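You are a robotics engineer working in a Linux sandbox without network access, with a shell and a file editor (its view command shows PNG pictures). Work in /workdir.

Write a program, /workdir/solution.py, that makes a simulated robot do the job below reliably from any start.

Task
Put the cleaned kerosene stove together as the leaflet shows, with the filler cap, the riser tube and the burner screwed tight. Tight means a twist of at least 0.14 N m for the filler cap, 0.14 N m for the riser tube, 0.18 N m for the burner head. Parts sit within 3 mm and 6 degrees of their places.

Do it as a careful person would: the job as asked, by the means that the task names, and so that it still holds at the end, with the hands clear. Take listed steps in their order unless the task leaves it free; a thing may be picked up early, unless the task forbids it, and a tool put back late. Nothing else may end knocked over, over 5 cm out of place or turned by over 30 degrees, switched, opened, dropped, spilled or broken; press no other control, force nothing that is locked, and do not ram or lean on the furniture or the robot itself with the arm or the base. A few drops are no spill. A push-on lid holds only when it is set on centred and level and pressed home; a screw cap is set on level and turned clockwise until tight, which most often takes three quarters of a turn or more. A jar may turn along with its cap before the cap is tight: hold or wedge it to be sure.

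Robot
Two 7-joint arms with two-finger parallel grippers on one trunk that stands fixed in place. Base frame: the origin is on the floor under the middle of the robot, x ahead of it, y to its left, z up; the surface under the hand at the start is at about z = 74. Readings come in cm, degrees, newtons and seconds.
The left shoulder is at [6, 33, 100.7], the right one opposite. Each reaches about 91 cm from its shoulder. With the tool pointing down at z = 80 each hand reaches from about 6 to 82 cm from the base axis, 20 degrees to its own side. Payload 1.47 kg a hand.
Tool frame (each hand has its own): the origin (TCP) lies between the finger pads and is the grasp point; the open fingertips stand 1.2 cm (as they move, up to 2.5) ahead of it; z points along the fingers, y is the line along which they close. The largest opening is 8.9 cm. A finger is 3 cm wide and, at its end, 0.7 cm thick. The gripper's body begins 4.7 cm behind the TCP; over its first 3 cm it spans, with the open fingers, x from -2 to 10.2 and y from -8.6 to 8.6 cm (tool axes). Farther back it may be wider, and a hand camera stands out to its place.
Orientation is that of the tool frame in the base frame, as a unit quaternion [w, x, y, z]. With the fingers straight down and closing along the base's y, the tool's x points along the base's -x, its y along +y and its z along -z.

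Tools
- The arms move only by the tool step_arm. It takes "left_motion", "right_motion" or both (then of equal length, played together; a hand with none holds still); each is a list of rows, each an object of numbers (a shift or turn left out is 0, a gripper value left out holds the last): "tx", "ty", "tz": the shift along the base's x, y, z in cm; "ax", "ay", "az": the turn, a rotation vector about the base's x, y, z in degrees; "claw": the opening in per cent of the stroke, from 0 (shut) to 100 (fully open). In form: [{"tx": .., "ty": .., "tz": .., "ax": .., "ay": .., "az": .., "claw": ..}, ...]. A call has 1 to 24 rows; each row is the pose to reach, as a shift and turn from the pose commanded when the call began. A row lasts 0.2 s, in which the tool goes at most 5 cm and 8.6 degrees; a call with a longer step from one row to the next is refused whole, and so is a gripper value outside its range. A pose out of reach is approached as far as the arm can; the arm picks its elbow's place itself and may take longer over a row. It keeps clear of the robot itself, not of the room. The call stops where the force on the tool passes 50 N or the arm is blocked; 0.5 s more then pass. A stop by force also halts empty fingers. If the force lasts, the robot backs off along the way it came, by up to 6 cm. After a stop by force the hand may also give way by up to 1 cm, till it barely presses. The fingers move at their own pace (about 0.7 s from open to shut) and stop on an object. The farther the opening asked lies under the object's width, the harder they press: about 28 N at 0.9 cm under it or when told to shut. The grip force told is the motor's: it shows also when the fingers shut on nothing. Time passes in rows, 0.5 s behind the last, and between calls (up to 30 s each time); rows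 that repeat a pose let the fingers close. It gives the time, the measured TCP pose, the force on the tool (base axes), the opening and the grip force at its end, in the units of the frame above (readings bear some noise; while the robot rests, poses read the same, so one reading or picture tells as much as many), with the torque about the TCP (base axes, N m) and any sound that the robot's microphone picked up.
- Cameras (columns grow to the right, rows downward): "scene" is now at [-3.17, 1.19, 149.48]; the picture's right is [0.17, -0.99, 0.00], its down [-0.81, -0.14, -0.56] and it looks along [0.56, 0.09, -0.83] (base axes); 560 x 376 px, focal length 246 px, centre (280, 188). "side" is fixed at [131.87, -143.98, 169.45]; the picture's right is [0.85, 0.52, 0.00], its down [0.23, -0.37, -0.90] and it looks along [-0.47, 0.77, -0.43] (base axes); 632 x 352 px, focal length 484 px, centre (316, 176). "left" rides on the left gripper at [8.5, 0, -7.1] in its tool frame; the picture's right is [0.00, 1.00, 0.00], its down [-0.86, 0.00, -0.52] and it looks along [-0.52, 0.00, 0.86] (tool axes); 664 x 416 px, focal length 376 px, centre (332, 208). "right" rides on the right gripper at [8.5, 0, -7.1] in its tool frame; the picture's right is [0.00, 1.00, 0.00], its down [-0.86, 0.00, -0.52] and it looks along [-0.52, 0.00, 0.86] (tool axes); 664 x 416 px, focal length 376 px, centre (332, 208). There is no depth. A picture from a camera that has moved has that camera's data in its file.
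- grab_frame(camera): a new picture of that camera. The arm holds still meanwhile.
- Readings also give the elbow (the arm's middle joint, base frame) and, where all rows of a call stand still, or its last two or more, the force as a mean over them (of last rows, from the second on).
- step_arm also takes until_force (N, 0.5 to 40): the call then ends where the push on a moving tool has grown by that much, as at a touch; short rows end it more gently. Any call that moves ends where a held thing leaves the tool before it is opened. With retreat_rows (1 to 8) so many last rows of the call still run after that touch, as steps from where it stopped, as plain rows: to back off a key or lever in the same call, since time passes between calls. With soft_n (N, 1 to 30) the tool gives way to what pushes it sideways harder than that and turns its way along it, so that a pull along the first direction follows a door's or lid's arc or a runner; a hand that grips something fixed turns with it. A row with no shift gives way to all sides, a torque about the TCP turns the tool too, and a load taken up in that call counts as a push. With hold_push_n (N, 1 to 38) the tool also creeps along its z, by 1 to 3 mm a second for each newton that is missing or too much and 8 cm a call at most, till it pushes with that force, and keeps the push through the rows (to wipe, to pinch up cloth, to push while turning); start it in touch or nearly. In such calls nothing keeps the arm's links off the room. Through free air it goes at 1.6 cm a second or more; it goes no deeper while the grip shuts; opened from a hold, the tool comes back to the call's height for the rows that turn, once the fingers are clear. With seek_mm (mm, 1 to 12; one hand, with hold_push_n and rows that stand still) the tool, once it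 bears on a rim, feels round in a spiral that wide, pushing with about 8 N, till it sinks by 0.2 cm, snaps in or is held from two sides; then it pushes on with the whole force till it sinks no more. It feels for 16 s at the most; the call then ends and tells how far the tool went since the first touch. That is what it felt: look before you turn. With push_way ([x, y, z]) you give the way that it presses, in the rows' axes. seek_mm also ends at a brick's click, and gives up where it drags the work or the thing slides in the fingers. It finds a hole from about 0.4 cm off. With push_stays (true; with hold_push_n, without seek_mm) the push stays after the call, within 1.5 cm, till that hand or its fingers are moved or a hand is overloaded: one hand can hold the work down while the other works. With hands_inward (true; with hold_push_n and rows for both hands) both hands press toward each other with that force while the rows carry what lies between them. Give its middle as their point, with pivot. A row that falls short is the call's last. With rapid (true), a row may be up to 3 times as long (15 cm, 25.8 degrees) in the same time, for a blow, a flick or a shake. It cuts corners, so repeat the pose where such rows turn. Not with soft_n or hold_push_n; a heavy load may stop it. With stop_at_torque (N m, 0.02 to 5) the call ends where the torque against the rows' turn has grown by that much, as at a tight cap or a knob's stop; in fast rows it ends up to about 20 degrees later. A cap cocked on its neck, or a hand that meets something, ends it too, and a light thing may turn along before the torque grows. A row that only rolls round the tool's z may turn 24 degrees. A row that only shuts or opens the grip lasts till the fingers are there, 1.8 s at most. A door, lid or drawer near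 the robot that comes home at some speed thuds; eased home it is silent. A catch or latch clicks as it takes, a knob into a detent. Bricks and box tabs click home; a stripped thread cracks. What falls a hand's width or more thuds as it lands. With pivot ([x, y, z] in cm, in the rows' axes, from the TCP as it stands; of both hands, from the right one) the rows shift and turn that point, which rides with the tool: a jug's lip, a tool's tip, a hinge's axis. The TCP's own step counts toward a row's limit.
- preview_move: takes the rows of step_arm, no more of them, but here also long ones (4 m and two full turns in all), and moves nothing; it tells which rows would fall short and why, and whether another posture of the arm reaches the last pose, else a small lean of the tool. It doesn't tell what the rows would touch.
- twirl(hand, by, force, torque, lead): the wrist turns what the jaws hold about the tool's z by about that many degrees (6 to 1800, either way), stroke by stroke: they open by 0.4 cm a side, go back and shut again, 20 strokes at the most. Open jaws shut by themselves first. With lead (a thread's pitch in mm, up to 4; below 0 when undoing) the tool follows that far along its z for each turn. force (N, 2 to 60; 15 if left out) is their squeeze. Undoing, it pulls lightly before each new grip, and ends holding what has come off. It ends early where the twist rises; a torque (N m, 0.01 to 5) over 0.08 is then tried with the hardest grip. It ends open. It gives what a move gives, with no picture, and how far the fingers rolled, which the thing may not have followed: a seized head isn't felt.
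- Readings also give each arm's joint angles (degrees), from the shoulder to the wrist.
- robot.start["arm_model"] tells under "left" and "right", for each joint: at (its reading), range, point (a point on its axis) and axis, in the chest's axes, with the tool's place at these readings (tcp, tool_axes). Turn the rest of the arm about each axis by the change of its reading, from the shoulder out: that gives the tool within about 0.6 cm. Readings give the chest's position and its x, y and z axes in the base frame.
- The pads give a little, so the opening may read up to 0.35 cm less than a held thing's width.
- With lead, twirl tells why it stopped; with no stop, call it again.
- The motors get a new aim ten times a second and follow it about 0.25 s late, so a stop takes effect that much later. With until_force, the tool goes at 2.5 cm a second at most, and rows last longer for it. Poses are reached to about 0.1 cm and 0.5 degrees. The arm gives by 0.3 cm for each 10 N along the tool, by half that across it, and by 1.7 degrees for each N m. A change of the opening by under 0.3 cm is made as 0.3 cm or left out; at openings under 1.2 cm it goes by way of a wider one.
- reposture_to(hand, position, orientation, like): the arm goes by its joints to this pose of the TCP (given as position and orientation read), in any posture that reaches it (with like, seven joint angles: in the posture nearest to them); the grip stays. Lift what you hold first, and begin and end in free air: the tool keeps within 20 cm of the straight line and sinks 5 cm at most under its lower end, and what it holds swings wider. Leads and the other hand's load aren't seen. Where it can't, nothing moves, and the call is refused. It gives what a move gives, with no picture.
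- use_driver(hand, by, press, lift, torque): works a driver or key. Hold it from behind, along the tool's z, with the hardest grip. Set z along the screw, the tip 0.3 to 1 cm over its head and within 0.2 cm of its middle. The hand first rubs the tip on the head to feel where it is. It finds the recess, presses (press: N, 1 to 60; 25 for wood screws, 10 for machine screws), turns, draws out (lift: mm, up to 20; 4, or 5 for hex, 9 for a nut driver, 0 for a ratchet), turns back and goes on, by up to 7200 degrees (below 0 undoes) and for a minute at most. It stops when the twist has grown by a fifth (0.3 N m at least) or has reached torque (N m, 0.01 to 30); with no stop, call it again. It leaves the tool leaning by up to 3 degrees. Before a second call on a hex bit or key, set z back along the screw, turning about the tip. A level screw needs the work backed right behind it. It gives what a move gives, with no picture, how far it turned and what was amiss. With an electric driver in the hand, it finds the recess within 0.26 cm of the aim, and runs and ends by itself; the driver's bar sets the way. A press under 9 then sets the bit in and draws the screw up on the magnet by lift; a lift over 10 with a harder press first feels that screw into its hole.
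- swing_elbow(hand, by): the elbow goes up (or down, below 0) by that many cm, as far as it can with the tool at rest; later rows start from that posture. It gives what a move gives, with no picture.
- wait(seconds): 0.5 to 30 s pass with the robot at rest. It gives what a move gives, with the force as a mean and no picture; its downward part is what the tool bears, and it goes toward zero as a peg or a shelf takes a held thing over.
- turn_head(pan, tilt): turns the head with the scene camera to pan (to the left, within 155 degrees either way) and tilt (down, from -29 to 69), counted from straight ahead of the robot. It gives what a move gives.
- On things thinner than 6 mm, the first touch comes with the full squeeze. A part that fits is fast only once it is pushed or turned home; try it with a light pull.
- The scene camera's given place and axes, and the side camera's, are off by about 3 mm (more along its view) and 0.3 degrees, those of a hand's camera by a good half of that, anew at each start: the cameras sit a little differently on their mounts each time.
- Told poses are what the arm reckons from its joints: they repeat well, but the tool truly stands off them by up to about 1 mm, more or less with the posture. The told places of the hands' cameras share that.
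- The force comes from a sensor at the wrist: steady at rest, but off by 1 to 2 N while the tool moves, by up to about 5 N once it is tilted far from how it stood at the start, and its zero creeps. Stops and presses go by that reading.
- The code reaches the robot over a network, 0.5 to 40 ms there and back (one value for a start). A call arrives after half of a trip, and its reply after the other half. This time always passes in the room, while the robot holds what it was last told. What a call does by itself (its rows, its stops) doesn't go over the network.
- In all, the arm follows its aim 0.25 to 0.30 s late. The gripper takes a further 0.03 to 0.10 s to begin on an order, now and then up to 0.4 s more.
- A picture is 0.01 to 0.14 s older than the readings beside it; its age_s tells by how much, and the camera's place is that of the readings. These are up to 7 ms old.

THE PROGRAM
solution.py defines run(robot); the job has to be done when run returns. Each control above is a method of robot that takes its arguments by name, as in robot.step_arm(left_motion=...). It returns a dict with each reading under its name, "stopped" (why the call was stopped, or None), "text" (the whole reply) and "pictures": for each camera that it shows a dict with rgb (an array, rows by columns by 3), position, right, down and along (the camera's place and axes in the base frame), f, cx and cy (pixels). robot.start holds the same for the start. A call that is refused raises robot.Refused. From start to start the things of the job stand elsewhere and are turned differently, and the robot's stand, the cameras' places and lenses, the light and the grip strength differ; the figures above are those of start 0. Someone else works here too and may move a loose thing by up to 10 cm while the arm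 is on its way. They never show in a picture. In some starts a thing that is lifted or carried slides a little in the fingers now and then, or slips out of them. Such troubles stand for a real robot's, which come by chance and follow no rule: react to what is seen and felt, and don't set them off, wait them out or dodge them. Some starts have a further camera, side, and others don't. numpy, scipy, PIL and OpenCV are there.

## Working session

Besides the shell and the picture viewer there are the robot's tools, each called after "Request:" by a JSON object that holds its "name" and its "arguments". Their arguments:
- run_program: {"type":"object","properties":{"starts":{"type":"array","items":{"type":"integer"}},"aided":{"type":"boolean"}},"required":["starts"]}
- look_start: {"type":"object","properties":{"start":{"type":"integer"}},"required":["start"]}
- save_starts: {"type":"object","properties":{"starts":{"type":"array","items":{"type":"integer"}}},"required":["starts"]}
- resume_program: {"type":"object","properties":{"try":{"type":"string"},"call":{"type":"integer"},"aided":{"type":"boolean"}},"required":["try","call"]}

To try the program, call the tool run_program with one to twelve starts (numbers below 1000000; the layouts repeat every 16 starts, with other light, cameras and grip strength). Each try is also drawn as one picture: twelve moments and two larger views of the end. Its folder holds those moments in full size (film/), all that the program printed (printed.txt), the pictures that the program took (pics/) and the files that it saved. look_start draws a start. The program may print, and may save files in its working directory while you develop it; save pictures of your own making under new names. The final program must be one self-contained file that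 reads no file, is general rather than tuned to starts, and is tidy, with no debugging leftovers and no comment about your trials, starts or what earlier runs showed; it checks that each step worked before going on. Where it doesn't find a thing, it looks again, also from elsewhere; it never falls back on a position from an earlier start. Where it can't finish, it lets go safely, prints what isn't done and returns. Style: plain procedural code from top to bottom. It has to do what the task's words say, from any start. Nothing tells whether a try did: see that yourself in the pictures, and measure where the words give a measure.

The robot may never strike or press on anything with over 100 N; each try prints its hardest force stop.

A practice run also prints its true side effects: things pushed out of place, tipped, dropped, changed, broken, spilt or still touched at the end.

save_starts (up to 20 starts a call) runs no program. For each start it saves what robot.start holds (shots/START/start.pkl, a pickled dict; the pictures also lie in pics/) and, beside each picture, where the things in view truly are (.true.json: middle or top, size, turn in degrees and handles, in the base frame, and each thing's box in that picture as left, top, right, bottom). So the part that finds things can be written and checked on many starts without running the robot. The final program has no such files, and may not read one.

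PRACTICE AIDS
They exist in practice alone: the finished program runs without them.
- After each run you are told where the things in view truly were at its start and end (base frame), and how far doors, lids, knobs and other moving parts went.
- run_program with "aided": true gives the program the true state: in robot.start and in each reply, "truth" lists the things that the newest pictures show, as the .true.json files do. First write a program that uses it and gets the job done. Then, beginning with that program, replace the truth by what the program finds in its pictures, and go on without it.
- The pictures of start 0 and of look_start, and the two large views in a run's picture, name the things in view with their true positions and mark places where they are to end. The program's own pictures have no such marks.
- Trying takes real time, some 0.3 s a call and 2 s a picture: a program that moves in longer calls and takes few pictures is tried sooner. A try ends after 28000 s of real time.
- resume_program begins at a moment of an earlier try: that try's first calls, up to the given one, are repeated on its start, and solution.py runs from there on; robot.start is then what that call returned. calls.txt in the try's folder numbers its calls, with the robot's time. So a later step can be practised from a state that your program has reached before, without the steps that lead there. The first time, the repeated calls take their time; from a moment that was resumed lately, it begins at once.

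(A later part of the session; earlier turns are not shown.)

```bash
cd /workdir && ls -la . src dev && wc -l src/*.py && cat dev/build.sh && cat src/00_head.py src/10_geom.py src/20_shapes.py
```

```text
.:
total 116
drwxr-xr-x  9 agent agent  4096 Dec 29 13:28 .
drwxr-xr-x 22 root  root   4096 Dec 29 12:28 ..
drwxr-xr-x  2 agent agent  4096 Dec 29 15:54 dev
drwxr-xr-x  2 agent agent  4096 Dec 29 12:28 pics
drwxr-xr-x 33 agent agent  4096 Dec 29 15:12 runs
drwxr-xr-x 26 agent agent  4096 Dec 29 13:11 shots
-rw-r--r--  1 agent agent 77005 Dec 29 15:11 solution.py
drwxr-xr-x  2 agent agent  4096 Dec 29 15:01 src
drwxr-xr-x  3 agent agent  4096 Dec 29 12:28 start0
drwxr-xr-x  3 agent agent  4096 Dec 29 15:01 tmp

dev:
total 132
drwxr-xr-x 2 agent agent 4096 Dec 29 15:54 .
drwxr-xr-x 9 agent agent 4096 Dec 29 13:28 ..
-rwxr-xr-x 1 agent agent  344 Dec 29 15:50 L
-rw-r--r-- 1 agent agent 2139 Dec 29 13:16 ba.py
-rw-r--r-- 1 agent agent 2981 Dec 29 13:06 base.py
-rwxr-xr-x 1 agent agent  306 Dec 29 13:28 build.sh
-rw-r--r-- 1 agent agent 1734 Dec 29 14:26 data.py
-rw-r--r-- 1 agent agent 2886 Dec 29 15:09 dbg.py
-rw-r--r-- 1 agent agent  656 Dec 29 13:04 e1.py
-rw-r--r-- 1 agent agent 1266 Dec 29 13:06 e2.py
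-rw-r--r-- 1 agent agent  917 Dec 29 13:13 e3.py
-rw-r--r-- 1 agent agent 2238 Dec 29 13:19 e4.py
-rw-r--r-- 1 agent agent 1470 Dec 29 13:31 e5.py
-rw-r--r-- 1 agent agent 1743 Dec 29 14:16 e6.py
-rw-r--r-- 1 agent agent 1033 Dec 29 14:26 e7.py
-rw-r--r-- 1 agent agent  145 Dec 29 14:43 e8.py
-rw-r--r-- 1 agent agent 4457 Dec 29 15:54 fake.py
-rw-r--r-- 1 agent agent 2193 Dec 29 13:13 kin.py
-rw-r--r-- 1 agent agent 4072 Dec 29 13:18 lab.py
-rw-r--r-- 1 agent agent 2061 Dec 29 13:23 m_common.py
-rw-r--r-- 1 agent agent 1545 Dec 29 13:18 m_fing.py
-rw-r--r-- 1 agent agent 3580 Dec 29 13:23 m_parts.py
-rw-r--r-- 1 agent agent 2120 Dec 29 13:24 m_tank.py
-rw-r--r-- 1 agent agent 3410 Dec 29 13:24 m_tank2.py
-rw-r--r-- 1 agent agent  671 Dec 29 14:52 mkscenes.py
-rw-r--r-- 1 agent agent  865 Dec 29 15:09 show.py
-rw-r--r-- 1 agent agent  354 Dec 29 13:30 sv.py
-rw-r--r-- 1 agent agent 1368 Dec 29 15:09 t_plan.py
-rw-r--r-- 1 agent agent 1763 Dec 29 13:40 t_search.py
-rw-r--r-- 1 agent agent  594 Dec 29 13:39 t_show.py
-rw-r--r-- 1 agent agent  977 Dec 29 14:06 t_survey.py
-rw-r--r-- 1 agent agent 1083 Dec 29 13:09 vz.py

src:
total 104
drwxr-xr-x 2 agent agent  4096 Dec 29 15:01 .
drwxr-xr-x 9 agent agent  4096 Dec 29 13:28 ..
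-rw-r--r-- 1 agent agent   591 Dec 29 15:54 00_head.py
-rw-r--r-- 1 agent agent  3570 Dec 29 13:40 10_geom.py
-rw-r--r-- 1 agent agent  5715 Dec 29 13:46 20_shapes.py
-rw-r--r-- 1 agent agent  6770 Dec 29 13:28 30_fit.py
-rw-r--r-- 1 agent agent 12232 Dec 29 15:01 35_search.py
-rw-r--r-- 1 agent agent  5768 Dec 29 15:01 40_arms.py
-rw-r--r-- 1 agent agent  2195 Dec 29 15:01 45_camera.py
-rw-r--r-- 1 agent agent  7210 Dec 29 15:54 50_travel.py
-rw-r--r-- 1 agent agent  9746 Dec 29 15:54 55_survey.py
-rw-r--r-- 1 agent agent 10055 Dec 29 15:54 60_grasp.py
-rw-r--r-- 1 agent agent 11547 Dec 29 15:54 70_mount.py
-rw-r--r-- 1 agent agent  1664 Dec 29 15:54 80_run.py
   18 src/00_head.py
  105 src/10_geom.py
  108 src/20_shapes.py
  142 src/30_fit.py
  232 src/35_search.py
  149 src/40_arms.py
   40 src/45_camera.py
  162 src/50_travel.py
  212 src/55_survey.py
  192 src/60_grasp.py
  230 src/70_mount.py
   48 src/80_run.py
 1638 total
#!/bin/bash
# usage: build.sh [dev files appended]
cd /workdir; python3 - "$@" <<'P'
import glob,sys
s='\n'.join(open(f).read().rstrip('\n')+'\n\n' for f in sorted(glob.glob('src/*.py'))+['dev/'+a for a in sys.argv[1:]])
open('solution.py','w').write(s.rstrip('\n')+'\n')
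compile(s,'solution.py','exec')
P
"""Puts the kerosene stove together in the order of its leaflet.

The hand cameras are calibrated on the fingers. Every part is found by fitting
its shape to the edges in their pictures: before it is taken, in the fingers,
and again where it has been put.
"""
from collections import Counter
from itertools import islice

import cv2
import numpy as np
from scipy import ndimage
from scipy.spatial import Delaunay, cKDTree
from scipy.spatial.transform import Rotation


STATE = {}   # the robot, its last reply, and what is known about each hand
POSES = {}   # where each thing was last seen
# ------------------------------------------------------------------ geometry
# Lengths are in cm and angles in degrees. A pose is a 4 x 4 matrix.

X, Y, Z = np.eye(3)


def unit(v):
    return np.asarray(v, float) / max(np.linalg.norm(v), 1e-12)


def rot(axis, degrees):
    return cv2.Rodrigues(unit(axis) * np.radians(degrees))[0]


def rotvec(R):
    return np.degrees(Rotation.from_matrix(R).as_rotvec())


def frame(R=np.eye(3), p=(0, 0, 0)):
    T = np.eye(4)
    T[:3, :3], T[:3, 3] = R, p
    return T


def shift(*p):
    return frame(p=np.ravel(p))


def turn(axis, degrees):
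    return frame(rot(axis, degrees))


def apply(T, points):
    return np.asarray(points, float) @ T[:3, :3].T + T[:3, 3]


def angle(a, b):
    return np.degrees(np.arccos(np.clip(unit(a) @ unit(b), -1, 1)))


def heading(v):
    return np.degrees(np.arctan2(v[1], v[0]))


def swing(a, b):
    """The shortest rotation that takes direction a to direction b."""
    axis = np.cross(a, b)
    if np.linalg.norm(axis) < 1e-9:
        axis = np.cross(a, [0.6, 0.8, 0.01])
    return rot(axis, angle(a, b))


def lathe(profile, T=np.eye(4), n=36):
    """A solid of revolution about z from a closed, anticlockwise (r, z) outline."""
    r, z = np.array(profile, float).T
    a = 2 * np.pi * np.arange(n) / n
    V = np.stack([np.outer(r, np.cos(a)), np.outer(r, np.sin(a)), np.outer(z, np.ones(n))], -1)
    F = []
    for i in range(len(r)):
        j = (i + 1) % len(r)
        for k in range(n):
            m = (k + 1) % n
            if r[i] > 0:
                F.append((i * n + k, i * n + m, j * n + m * (r[j] > 0)))
            if r[j] > 0:
                F.append((i * n + k * (r[i] > 0), j * n + m, j * n + k))
    return apply(T, V.reshape(-1, 3)), np.array(F)


def prism(outline, y0, y1, T=np.eye(4)):
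    """A convex, anticlockwise (x, z) outline, drawn out from y0 to y1."""
    n = len(outline)
    V = [(x, y, z) for y in sorted((y0, y1)) for x, z in outline]
    F = [f for i in range(1, n - 1) for f in ((0, i, i + 1), (n, n + i + 1, n + i))]
    F += [f for i in range(n) for j in [(i + 1) % n] for f in ((i, n + i, n + j), (i, n + j, j))]
    return apply(T, V), np.array(F)


def box(x0, x1, y0, y1, z0, z1, T=np.eye(4)):
    return prism([(x0, z0), (x1, z0), (x1, z1), (x0, z1)], y0, y1, T)


def mesh(*solids):
    """Joins solids and lists their edges, each with the two faces that meet there."""
    starts = np.cumsum([0] + [len(v) for v, _ in solids])
    V = np.vstack([v for v, _ in solids])
    F = np.vstack([f + s for (_, f), s in zip(solids, starts)])
    N = np.cross(V[F[:, 1]] - V[F[:, 0]], V[F[:, 2]] - V[F[:, 0]])
    N /= np.linalg.norm(N, axis=1)[:, None] + 1e-12
    owner = {(f[i], f[(i + 1) % 3]): k for k, f in enumerate(F.tolist()) for i in range(3)}
    E = np.array([(i, j, k, owner[j, i]) for (i, j), k in owner.items() if i < j])
    bend = (N[E[:, 2]] * N[E[:, 3]]).sum(1)
    keep = bend < 0.99999
    return {'V': V, 'F': F, 'N': N, 'E': E[keep], 'sharp': bend[keep] < 0.8}



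def surface(shape, spacing):
    """Points all over a mesh, about spacing apart."""
    corners = shape['V'][shape['F']]
    area = np.linalg.norm(np.cross(corners[:, 1] - corners[:, 0], corners[:, 2] - corners[:, 0]), axis=1)
    chance = np.random.default_rng(0)
    faces = chance.choice(len(area), int(4 * area.sum() / spacing ** 2), p=area / area.sum())
    points = np.r_[shape['V'], (chance.dirichlet([1, 1, 1], len(faces))[:, None] @ corners[faces])[:, 0]]
    return points[np.unique(np.round(points / spacing), axis=0, return_index=True)[1]]
# -------------------------------------------------------------------- shapes
# A part's origin is the middle of its foot and its z points up as it is mounted.

TABLE = 74.0
PLATE = 0.8
LEGS = ('first leg', 'second leg', 'third leg')

PROFILES = {
    'filler cap': [(0.55, 0), (1.42, 0), (1.42, 1.4), (0.9, 1.52), (0, 1.6), (0, 1.2), (0.55, 1.2)],
    'pump plunger': [(0, 0), (0.69, 0), (0.69, 0.85), (0.27, 0.85), (0.27, 2.57), (0.4, 2.57), (0.68, 2.97),
                     (0.68, 3.96), (1.13, 3.96), (1.13, 4.57), (0.27, 4.57), (0.27, 5.57), (0.78, 5.57),
                     (1.19, 5.87), (1.19, 7.0), (0.76, 7.27), (0, 7.28)],
    'riser tube': [(0.55, 0), (1.32, 0), (1.32, 1.8), (0.68, 2.2), (0.68, 3.0), (1.07, 3.19), (1.07, 3.4),
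                   (0.37, 3.4), (0.37, 4.54), (0.27, 4.69), (0, 4.69), (0, 1.2), (0.55, 1.2)],
    'spirit cup': [(0.45, 0), (2.69, 0), (2.69, 1.2), (2.5, 1.2), (2.5, 0.16), (0.45, 0.16)],
    'burner head': [(0.4, 0), (1.29, 0), (1.29, 0.4), (0.9, 0.72), (0.9, 1.35), (1.7, 2.1), (1.7, 3.2), (2.68, 3.2),
                    (2.68, 3.5), (2.09, 3.5), (2.09, 4.68), (1.89, 4.9), (1.25, 4.9), (1.12, 4.75), (1.12, 3.65),
                    (0, 3.65), (0, 1.0), (0.4, 1.0)],
    'flame ring': [(2.2, 0), (2.49, 0), (2.49, 1.8), (2.2, 1.8)],
    'flame cap': [(0, 0), (1.0, 0), (1.0, 0.7), (1.5, 0.7), (1.69, 1.0), (1.18, 1.23), (1.18, 2.07), (0.94, 2.23),
                  (0, 2.31)],
    'pan ring': [(6.19, 0), (8.89, 0), (8.89, 0.98), (8.39, 0.98), (8.29, 0.72), (6.8, 0.72), (6.7, 0.98), (6.19, 0.98)],
    'tank body': [(0, 0), (7.4, 0), (7.4, 0.6), (8.36, 1.08), (8.36, 4.19), (7.7, 5.08), (5.6, 6.6), (2.8, 7.45), (0, 7.7)],
}

# Places in the tank's frame, whose x points the way of the pump tube.
FILLER_NECK = turn(Z, 120) @ shift(6.0, 0, 7.3)
CENTRE_NECK = shift(0, 0, 8.3)
PUMP_MOUTH = shift(9.2, 0, 9.92) @ turn(Y, 40)
SOCKETS = [turn(Z, a) @ shift(9.3, 0, 5.05) @ turn(Z, 180) for a in (60, 180, 300)]
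RACK_SLOTS = [shift(0, y, PLATE) @ turn(Y, 1.4) for y in (-5.5, 0, 5.5)]


def neck(radius, T):
    return lathe([(0, -1.6), (radius, -1.6), (radius, 0), (0.49, 0), (0.49, 0.86), (0.39, 1.0), (0, 1.0)], T, 24)


def socket(T):
    outer = [(-0.83, -0.6), (1.0, -0.6), (1.0, 0.6), (-0.83, 0.6)]
    inner = [(-0.53, -0.28), (0.53, -0.28), (0.53, 0.28), (-0.53, 0.28)]
    V = [(x, y, z) for ring, z in ((outer, -3.97), (outer, 0), (inner, 0), (inner, -3.97)) for x, y in ring]
    F = []
    for a in range(4):
        for k in range(4):
            b, m = (a + 1) % 4, (k + 1) % 4
            F += [(4 * a + k, 4 * a + m, 4 * b + m), (4 * a + k, 4 * b + m, 4 * b + k)]
    return apply(T, V), np.array(F)


def leg(T=np.eye(4)):
    """The bar, the arm that bears the pan ring (along x) and the horn above it."""
    return [prism(points, -0.24, 0.24, T) for points in (
        [(-0.3, 0), (0.3, 0), (0.49, 0.6), (0.49, 17.67), (-0.49, 17.67), (-0.49, 0.6)],
        [(0.49, 16.5), (3.99, 17.2), (3.99, 17.67), (0.49, 17.67)],
        [(-0.49, 17.67), (0.1, 17.67), (0.1, 18.2), (-0.32, 19.08), (-0.49, 19.08)])]


SOLIDS = {name: [lathe(profile, n=30 if np.max(profile) < 8 else 66)] for name, profile in PROFILES.items()}
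SOLIDS['tank fittings'] = [neck(1.31, CENTRE_NECK), neck(1.21, FILLER_NECK), *map(socket, SOCKETS),
                           lathe([(0, -5), (1.07, -5), (1.07, 0), (0.8, 0), (0.8, -4), (0, -4)], PUMP_MOUTH, 24)]
SOLIDS['tank'] = SOLIDS['tank body'] + SOLIDS['tank fittings']
SOLIDS['leg'] = leg()
SOLIDS['rack blocks'] = [box(-1.59, 1.59, -7.48, 7.48, PLATE, 3.8), box(7.2, 10.8, -12.8, -9.2, PLATE, 3.8)]
SOLIDS['rack'] = SOLIDS['rack blocks'] + [box(-4.95, 12.95, -14.95, 8.95, 0, PLATE)]
SOLIDS['board'] = [box(-17, 17, -12.5, 12.5, 0, PLATE), box(3.5, 4.5, -9, 9, PLATE, 1.6), box(10.5, 11.5, -7, 7, PLATE, 1.6)]
SHAPES = {name: mesh(*solids) for name, solids in SOLIDS.items()}
POINTS = {name: surface(shape, 0.35 if np.ptp(shape['V']) < 10 or name == 'leg' else 0.6) for name, shape in SHAPES.items()}
PLATES = {'board': ((-17, -12.5), (17, 12.5)), 'rack': ((-4.95, -14.95), (12.95, 8.95))}


def kind(name):
    return 'leg' if name in LEGS else name


def fingertip(gap):
    """How far the fingertips stand ahead of the TCP; the linkage swings them on an arc."""
    return np.sqrt(5.5 ** 2 - (gap / 2 - 0.95) ** 2) - 3.0


def rounded(half, z0, z1):
    c = 0.21
    return [(-half, z0), (half, z0), (half, z1 - c), (half - c, z1), (c - half, z1), (-half, z1 - c)]


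def finger_shape(gap):
    tip, y, solids = fingertip(gap), gap / 2, []
    for s in (-1, 1):
        solids += [prism(rounded(1.47, tip - 3.8, tip - 0.128), s * y, s * (y + 0.204)),
                   prism(rounded(1.544, tip - 3.9, tip), s * (y + 0.205), s * (y + 0.696)),
                   box(-0.733, 0.733, s * (y + 0.697), s * (y + 1.396), tip - 3.9, tip - 1.112)]
    return mesh(*solids)


def knuckle_shape(gap):
    tip, y = fingertip(gap), gap / 2
    return mesh(*[box(-1.6, 1.6, s * (y + 0.3), s * (y + 3.2), tip - 7, tip - 3.5) for s in (-1, 1)])


def hand_boxes(gap):
    """Boxes (low corner, high corner) in the tool frame that hold the hand; the first two are the fingertips."""
    tip, y = fingertip(gap), gap / 2
    pairs = [((-1.55, y, tip - 4), (1.55, y + 0.7, tip)), ((-0.8, y, tip - 4), (0.8, y + 1.4, tip - 1.1)),
             ((-1.6, y, tip - 6), (1.6, y + 2.7, tip - 3.1))]
    boxes = [b for lo, hi in pairs for b in ((lo, hi), ((lo[0], -hi[1], lo[2]), (hi[0], -lo[1], hi[2])))]
    wide = max(y + 4.2, 5.6)
    return np.array(boxes + [((-2, -wide, -11), (2, wide, -4.7)), ((-3.9, -4.5, -16), (3.9, 4.5, -7.7)),
                             ((0, -2.6, -11), (10.3, 2.6, -5.6)), ((-4.8, -4.8, -28), (4.8, 4.8, -15))])
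```

```bash
cd /workdir && cat src/30_fit.py src/35_search.py
```

```text
# ------------------------------------------------------- fitting shapes to edges
# A view is a picture with its camera's pose 'T' and with the shapes that may
# hide something in it, 'hiders', as (mesh, pose) pairs.


def project(view, points):
    """Pixels and depths of points."""
    c = (np.asarray(points, float) - view['T'][:3, 3]) @ view['T'][:3, :3]
    depth = np.maximum(c[..., 2], 0.5)
    return view['f'] * c[..., :2] / depth[..., None] + view['centre'], depth


def rays(view, pixels):
    d = (np.asarray(pixels, float) - view['centre']) / view['f']
    return np.concatenate([d, np.ones_like(d[..., :1])], -1) @ view['T'][:3, :3].T


def on_level(view, pixels, z):
    """Where the rays through pixels meet the height z."""
    d, eye = rays(view, pixels), view['T'][:3, 3]
    return eye + d * ((z - eye[2]) / np.minimum(d[..., 2:], -1e-3))


def inside(view, pixels, margin=2):
    h, w = view['rgb'].shape[:2]
    return ((pixels >= margin) & (pixels <= np.array([w, h]) - 1 - margin)).all(-1)


def sample(image, pixels):
    u = np.asarray(pixels, np.float32)
    flat = u.reshape(len(u), -1, 2)
    out = cv2.remap(image, flat, None, cv2.INTER_LINEAR, borderMode=cv2.BORDER_REPLICATE)
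    return out.reshape(u.shape[:-1] + image.shape[2:])


def facing(view, shape, T):
    eye = apply(np.linalg.inv(T), view['T'][:3, 3])
    return ((eye - shape['V'][shape['F'][:, 0]]) * shape['N']).sum(1) > 0


def covered(view, shapes, pixels, depth):
    """Which of the pixels show one of the shapes nearer than the given depth."""
    hit = np.zeros(len(pixels), bool)
    for shape, T in shapes if len(pixels) else ():
        u, d = project(view, apply(T, shape['V']))
        F = shape['F'][facing(view, shape, T)]
        F = F[(u[F].max(1) > pixels.min(0)).all(1) & (u[F].min(1) < pixels.max(0)).all(1) & (d[F].min(1) > 0.5)]
        corners = np.dstack([u[F], np.ones(F.shape)])
        solid = np.abs(np.linalg.det(corners)) > 1e-4
        if solid.any():
            inverse = np.linalg.inv(corners[solid]).transpose(2, 1, 0).astype(np.float32)
            weights = np.c_[pixels, np.ones(len(pixels))].astype(np.float32) @ inverse
            i, j = np.nonzero(weights.min(0) > -1e-4)
            nearness = (weights[:, i, j].T / d[F[solid]][j]).sum(1)
            hit[i[nearness * np.broadcast_to(depth, hit.shape)[i] > 1]] = True
    return hit


def outline(view, shape, T, spacing=3.0, rim=False):
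    """Points on the shape's visible edges, or on its silhouette alone (rim).

    Returns their own coordinates, their pixels, the outward normals, and which lie on a contour.
    """
    front = facing(view, shape, T)
    E = shape['E']
    contour = front[E[:, 2]] != front[E[:, 3]]
    use = contour | (shape['sharp'] & front[E[:, 2]] & (not rim))
    E, contour = E[use], contour[use]
    E = np.where(front[E[:, 2:3]], E, E[:, [1, 0, 3, 2]])
    u, _ = project(view, apply(T, shape['V']))
    along = u[E[:, 1]] - u[E[:, 0]]
    length = np.linalg.norm(along, axis=1) + 1e-9
    ends = np.cumsum(length)
    at = np.arange(spacing / 2, ends[-1], max(spacing, ends[-1] / 1500))
    k = np.searchsorted(ends, at)
    back = ((ends[k] - at) / length[k])[:, None]
    own = shape['V'][E[k, 0]] * back + shape['V'][E[k, 1]] * (1 - back)
    normal = along[k, ::-1] * [-1, 1] / length[k, None]
    pixels, depth = project(view, apply(T, own))
    seen = inside(view, pixels, 3)
    seen[seen] = ~covered(view, [(shape, T)], (pixels + 0.3 * normal * contour[k, None])[seen], depth[seen] - 0.12)
    if rim:
        seen[seen] = ~covered(view, [(shape, T)], (pixels + 1.5 * normal)[seen], 1e3)
    for side in (-2, 2):
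        seen[seen] = ~covered(view, view['hiders'], (pixels + side * normal)[seen], depth[seen])
    return own[seen], pixels[seen], normal[seen], contour[k][seen]


def edge_peaks(view, pixels, normal, reach):
    """Offsets and strengths (0 to 1) of the picture's edges across each point."""
    s = np.arange(-reach - 1, reach + 1.01, 0.5)
    line = pixels[:, None] + normal[:, None] * s[:, None]
    side = normal[:, None, ::-1] * [-1, 1]
    strip = sum(sample(view['rgb'], line + k * side) for k in (-1, 0, 1)) / 3
    step = strip[:, 2:] - strip[:, :-2]
    grey = step.mean(2, keepdims=True)
    slope = np.sqrt(grey[..., 0] ** 2 + ((step - grey) ** 2).sum(2))
    a, b, c = slope[:, :-2], slope[:, 1:-1], slope[:, 2:]
    peak = (b > a) & (b >= c)
    offset = s[2:-2] + np.where(peak, 0.25 * (a - c) / np.minimum(a - 2 * b + c, -1e-6), 0)
    contrast = (b / (3.0 + 0.05 * strip[:, 2:-2].mean(2))) ** 2
    return offset, peak * contrast / (1 + contrast) * np.sqrt(b / (b.max(1, keepdims=True) + 1e-6))


def fit(shape, T, views, spread, reach=(6, 3, 2), prior=None, rim=False):
    """Moves the shape (if None, each view's own) onto the edges in the views.

    spread says how far it may be from the prior pose: cm along and degrees about
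    that pose's own axes. Returns the pose and the share of its edges that are seen.
    """
    prior = T if prior is None else prior
    stiffness = np.diag(1 / np.r_[spread[:3], np.radians(spread[3:])] ** 2)
    support = 0.0
    for far in reach:
        found = []
        for view in views:
            own, pixels, normal, contour = outline(view, shape or view['shape'], T, rim=rim)
            if len(own):
                found.append((view, own, pixels, normal, np.where(contour, 1, 0.5), *edge_peaks(view, pixels, normal, far)))
        if not found:
            return T, 0.0
        for width in np.geomspace(far * 0.6, max(far * 0.2, 0.6), 6):
            away = np.r_[(T[:3, 3] - prior[:3, 3]) @ prior[:3, :3], np.radians(rotvec(prior[:3, :3].T @ T[:3, :3]))]
            A, b, agree, total = stiffness.copy(), -stiffness @ away, 0.0, 0.0
            for view, own, pixels, normal, weight, offset, strength in found:
                P = apply(T, own)
                u, depth = project(view, P)
                miss = offset - ((u - pixels) * normal).sum(1)[:, None]
                w = strength * np.exp(-0.5 * (miss / width) ** 2)
                mass = w.sum(1)
                g = np.c_[view['f'] * normal, -((u - view['centre']) * normal).sum(1)] / depth[:, None]
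                g = g @ view['T'][:3, :3].T
                J = np.c_[g @ prior[:3, :3], np.cross(P - T[:3, 3], g) @ prior[:3, :3]]
                trust = 0.2 * weight / (mass + 0.25)
                A += J.T @ (J * (trust * mass)[:, None])
                b += J.T @ (trust * (w * miss).sum(1))
                agree, total = agree + weight @ w.max(1), total + weight.sum()
            d = np.linalg.solve(A, b)
            T = frame(cv2.Rodrigues(prior[:3, :3] @ d[3:])[0] @ T[:3, :3], T[:3, 3] + prior[:3, :3] @ d[:3])
            support = agree / max(total, 20)
    return T, support

# ------------------------------------------------------------ searching for things

BRASS, DARK, RED, GREY, PLAIN = 2, 3, 4, 5, 6
TONES = {'pan ring': DARK, 'flame cap': DARK, 'flame ring': None, 'leg': None, 'pump plunger': RED, 'board': GREY, 'rack': GREY}
LEVEL = ('tank body', 'tank fittings', 'rack blocks', *PLATES)
INVERTIBLE = ('filler cap', 'pump plunger', 'spirit cup', 'burner head', 'flame cap')
TEMPLATES = {}


def middle(name):
    V = SHAPES[name]['V']
    return (V.min(0) + V.max(0)) / 2


def rests(name):
    """The rotations in which a thing can rest on a flat top, but for its heading."""
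    if name in PROFILES and name not in LEVEL:
        half = np.array(PROFILES[name], float)
        hull = cv2.convexHull(np.float32(np.r_[half, half * [-1, 1]]))[:, 0]
        sides = np.roll(hull, -1, 0) - hull
        tilts = {round(abs(heading(side))) for side in sides if np.linalg.norm(side) > 1.1} | {180}
        return [rot(Y, tilt) for tilt in sorted(tilts) if tilt < 170 or name in INVERTIBLE]
    return [rot(X, 90), rot(X, -90)] if name == 'leg' else [np.eye(3)]


def template(name, R):
    """For the thing turned by R and seen from above: 40 points on its silhouette and 24 on any of its edges.

    Each comes with its outward normal, about the thing's middle and in its own axes.
    """
    eye = frame(R.T @ rot(X, 180), middle(name) + R.T @ Z * 40)
    view = {'T': eye, 'f': 800, 'centre': np.array([500, 500]), 'rgb': np.empty((1000, 1000, 0)), 'hiders': []}
    points = []
    for rim, count in ((True, 40), (False, 24)):
        own, pixels, normal, _ = outline(view, SHAPES[name], np.eye(4), rim=rim)
        order = np.argsort(np.arctan2(*(pixels - 500).T))
        pick = order[np.arange(count) * len(order) // count]
        points.append(np.stack([own[pick] - middle(name), normal[pick] @ eye[:3, :2].T]))
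    return np.concatenate(points, 1).astype(np.float32)


def brass(rgb):
    """How surely each pixel is yellowish, or so bright that it has no colour left."""
    r, g, b = np.moveaxis(rgb, -1, 0)
    yellow = np.minimum(((r - b) / (r + b + 10) - 0.12) / 0.15, ((g - b) / (np.abs(r - b) + 5) - 0.2) / 0.2)
    return np.clip(np.maximum(yellow, (rgb.min(-1) - 215) / 20), 0, 1)


def silhouettes(view, shapes):
    mask = np.zeros(view['rgb'].shape[:2], np.uint8)
    for shape, T in shapes:
        for corners in project(view, apply(T, shape['V']))[0][shape['F']]:
            cv2.fillConvexPoly(mask, np.int32(np.clip(corners, -9999, 9999)), 1)
    return mask


def cues(view, blur):
    """For each pixel: the direction of its edge (two numbers), its four tones and whether it is in plain view."""
    if ('cues', blur) not in view:
        light = np.log(view['rgb'] + 12)
        gx, gy = (cv2.Sobel(light, -1, k, 1 - k, scale=1 / 8) for k in (1, 0))
        xx, yy, xy = (gx * gx).sum(2), (gy * gy).sum(2), (gx * gy).sum(2)
        edges = np.dstack([xx - yy, 2 * xy]) / (xx + yy + 0.004)[..., None]
        red = np.clip(3 * (light[..., 0] + light[..., 2] - 2 * light[..., 1]) - 1, 0, 1)
        grey = np.clip(4 * (light[..., 0] - light[..., 2]), -9, 0.5)
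        maps = np.dstack([edges * (1 + blur / 3), brass(view['rgb']), -2.5 * light.mean(2), red, grey])
        maps = cv2.GaussianBlur(maps, (0, 0), blur)
        plain = cv2.erode(1 - silhouettes(view, view['hiders']), np.ones((7, 7)), borderValue=0)
        view['cues', blur] = np.dstack([maps, plain]).reshape(-1, 7)
    return view['cues', blur]


def cues_at(view, blur, u):
    """The cues at pixels, which are given as columns and rows."""
    h, w = view['rgb'].shape[:2]
    return cues(view, blur).take(np.clip(u[1] + 0.5, 0, h - 1).astype(int) * w + np.clip(u[0] + 0.5, 0, w - 1).astype(int), 0)


def templates(name, rotations, eye):
    """The template for each of many poses, and its rotation; eye points from each to the camera."""
    if name not in TEMPLATES:
        turned = [rot(Y, -a) for a in range(0, 181, 10)] if name in PROFILES else rests(name)
        TEMPLATES[name] = np.array([template(name, R) for R in turned])
    if name not in PROFILES:
        return np.argmax(rotations[:, 2] @ np.array([rest[2] for rest in rests(name)]).T, 1), rotations
    axis = rotations[:, :, 2]
    side = np.cross(axis, eye) + 1e-6
    sine = np.linalg.norm(side, axis=1)
    side /= sine[:, None]
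    slant = np.degrees(np.arctan2(sine, (axis * eye).sum(1)))
    return np.round(slant / 10).astype(int), np.stack([np.cross(side, axis), side, axis], 2)


def likeness(name, views, centres, rotations, blur, step=1):
    """How well the views show the thing at each of many poses of its middle; about 1 at best."""
    total, seen = np.zeros((2, len(centres)))
    tone, rim = TONES.get(name, BRASS), 40 // step
    for view in views:
        some = inside(view, project(view, centres)[0], -12 * np.abs(SHAPES[name]['V'][:, :2]).max())
        eye = view['T'][:3, 3] - centres[some]
        which, R = templates(name, rotations[some], eye)
        own = TEMPLATES[name][:, :, ::step][which]
        points, normals = (own @ np.float32(R.transpose(0, 2, 1) @ view['T'][:3, :3])[:, None]).transpose(1, 3, 0, 2)
        points = points - np.float32(eye @ view['T'][:3, :3]).T[:, :, None]
        slope = points[:2] / np.maximum(points[2], 0.5)
        n = normals[:2] - slope * normals[2]
        n /= np.sqrt(n[0] ** 2 + n[1] ** 2 + 1e-9)
        u = slope * np.float32(view['f']) + np.float32(view['centre'])[:, None, None]
        on = cues_at(view, blur, u)
        within, beyond = (cues_at(view, blur, (u + side * (1 + blur) * n)[..., :rim]) for side in (-1, 1))
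        score = ((on[..., 0] * (n[0] ** 2 - n[1] ** 2) + on[..., 1] * 2 * n[0] * n[1]) * on[..., PLAIN]).mean(1)
        if tone:
            contrast = (np.clip(within[..., tone] - beyond[..., tone], -1, 1) * on[:, :rim, PLAIN]).mean(1)
            score = 0.6 * score + (0.4 * contrast if tone != RED else np.minimum(contrast, 0.25))
        if tone in (DARK, None):
            score -= 0.5 * (within[..., BRASS] * on[:, :rim, PLAIN]).mean(1)
        total[some] += score
        seen[some] += on[..., PLAIN].mean(1)
    return total / (np.maximum(seen, min(0.8 * len(views), 1.5)) + 0.1 * min(len(views), 2))


def promising(name, views, spots):
    """The spots where the views show the thing's colour."""
    tone = TONES.get(name, BRASS)
    if tone not in (BRASS, RED) or name == 'rack blocks':
        return spots
    shown = np.zeros(len(spots), bool)
    for height in (1.5, 3, 7):
        there = np.array([cues_at(view, 3, project(view, np.c_[spots, np.full(len(spots), TABLE + height)])[0].T) for view in views])
        shown |= (there[..., tone] * there[..., PLAIN]).sum(0) > 0.25 * there[..., PLAIN].sum(0)
    if not shown.any():
        return spots
    return spots[cKDTree(spots[shown]).query(spots, distance_upper_bound=5)[0] < (4 if tone == RED else 1)]


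def ground(points):
    """The height of the table, or of the plate on it, under each point."""
    height = np.full(points.shape[:-1], TABLE)
    for name, (low, high) in PLATES.items():
        if name in POSES:
            own = apply(np.linalg.inv(POSES[name]), points)
            height[(own[..., 0] > low[0]) & (own[..., 0] < high[0]) & (own[..., 1] > low[1]) & (own[..., 1] < high[1])] += PLATE
    return height


def resting(name, centres, rotations):
    """The heights at which the middle of a thing so placed and turned touches the ground."""
    if name in LEVEL:
        return np.full(len(centres), TABLE + middle(name)[2])
    points = (POINTS[name][::1 + len(POINTS[name]) // 500] - middle(name)) @ rotations.transpose(0, 2, 1)
    return (ground(points + centres[:, None]) - points[..., 2]).max(1) + PLATE * (name == 'pan ring')


def laid(name, spot, R):
    """The pose of a thing that rests, turned by R, with its middle over the spot."""
    centre = np.r_[spot, 0.0]
    centre[2] = resting(kind(name), centre[None], R[None])[0]
    return frame(R, centre - R @ middle(kind(name)))


def search(name, views, spots, count=12):
    """The likeliest poses of a thing that rests near one of the spots (x, y), the best first, with their likeness."""
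    size = np.ptp(SHAPES[name]['V'], axis=0).max()
    spots = promising(name, views, spots)
    if size > 30:
        spots = spots[np.unique(np.round(spots / 1.5), axis=0, return_index=True)[1]]
    centres = np.c_[spots, np.zeros(len(spots))]
    floor = TABLE if name in LEVEL else ground(centres)
    found = []
    for rest in rests(name):
        centres[:, 2] = floor + resting(name, np.zeros((1, 3)), rest[None]) - TABLE
        round_ = name in PROFILES and abs(rest[2, 2]) > 0.99
        for yaw in np.arange(0, 360, 360 if round_ else 30 if size < 10 else 8):
            R = rot(Z, yaw) @ rest
            score = likeness(name, views, centres, np.broadcast_to(R, (len(spots), 3, 3)), 6 if size > 30 else 3, 2)
            found += [(score[i], centres[i].copy(), R) for i in np.argsort(-score)[:40]]
    seeds = []
    for score, centre, R in sorted(found, key=lambda f: -f[0]):
        if len(seeds) < count and all(np.linalg.norm(centre - c) > 1.5 or angle(R[:, 2], S[:, 2]) > 35 for c, S in seeds):
            seeds.append((centre, R))
    best = []
    for T, score in sorted((anneal(name, views, *seed, size) for seed in seeds), key=lambda f: -f[1]):
        if all(distance(T, other)[0] > 0.5 or angle(T[:3, 2], other[:3, 2]) > 12 for other, _ in best):
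            best.append((T, score))
    return best


def anneal(name, views, centre, R, size):
    """Climbs to the likeliest low resting pose near the given one by trying ever smaller changes."""
    chance = np.random.default_rng(0)
    lean = 0 if name in LEVEL else 0.8 / size
    for width, blur in ((1, 3), (1, 3), (0.7, 2), (0.5, 2), (0.5, 1), (0.35, 1), (0.25, 1), (0.15, 1)):
        change = chance.normal(0, width, (200, 6)) * [0.5, 0.5, 0, lean, lean, 1.2 / size]
        change[:80, 3:5], change[0] = 0, 0
        centres, rotations = centre + change[:, :3], Rotation.from_rotvec(change[:, 3:]).as_matrix() @ R
        centres[:, 2] = resting(name, centres, rotations)
        score = likeness(name, views, centres, rotations, blur)
        best = np.argmax(score - 0.4 * centres[:, 2])
        centre, R = centres[best], rotations[best]
    return frame(R, centre - R @ middle(name)), score[best]


def refine(name, T, views, reach=(4, 2.5, 2)):
    """Fits the pose of a resting thing from a close guess; where the ground is even, it lies flat on it."""
    spread = np.array([0.5, 0.5, 0.5, 5, 5, 5.0])
    floor = ground(apply(T, POINTS[name]))
    if name in ('tank', *PLATES):
        T, spread = frame(rot(Z, heading(T[:3, 0])), [*T[:2, 3], TABLE]), [0.5, 0.5, 0.08, 0.15, 0.15, 4]
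    elif abs(T[2, 2]) > 0.98 and np.ptp(floor[apply(T, POINTS[name])[:, 2] < T[2, 3] + 9]) == 0 or abs(T[2, 2]) > 0.995:
        T = laid(name, apply(T, middle(name))[:2], swing(T[:3, 2], Z * T[2, 2]) @ T[:3, :3])
        spread = [0.5, 0.5, 0.08, 0.7, 0.7, 5]
    return fit(SHAPES[name], T, views, spread, reach)


def candidates(name, views, spots):
    """Fitted poses of a thing that rests near one of the spots, the best first, each with its merit."""
    guesses = search({'tank': 'tank body', 'rack': 'rack blocks'}.get(name, name), views, spots)
    if name == 'tank':
        rotations = np.array([rot(Z, yaw) for yaw in range(0, 360, 2)])
        centres = guesses[0][0][:3, 3] + rotations @ middle('tank fittings')
        score = likeness('tank fittings', views, centres, rotations, 2)
        peaks = np.nonzero(score == ndimage.maximum_filter1d(score, 15, mode='wrap'))[0]
        guesses = [anneal('tank fittings', views, centres[i], rotations[i], 18) for i in sorted(peaks, key=lambda i: -score[i])[:3]]
    elif name in PLATES:
        both = [T @ turn(Z, half) for T, _ in guesses[:2] for half in (0, 180)]
        guesses = sorted((anneal(name, views, apply(T, middle(name)), T[:3, :3], 30) for T in both), key=lambda f: -f[1])
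    found = []
    for T, score in guesses[:5]:
        if score > 0.7 * guesses[0][1]:
            T, support = refine(name, T, views)
            found.append((T, (score + support) / 2 - 0.06 * (T[2, 2] < -0.9)))
    return sorted(found, key=lambda f: -f[1])
```

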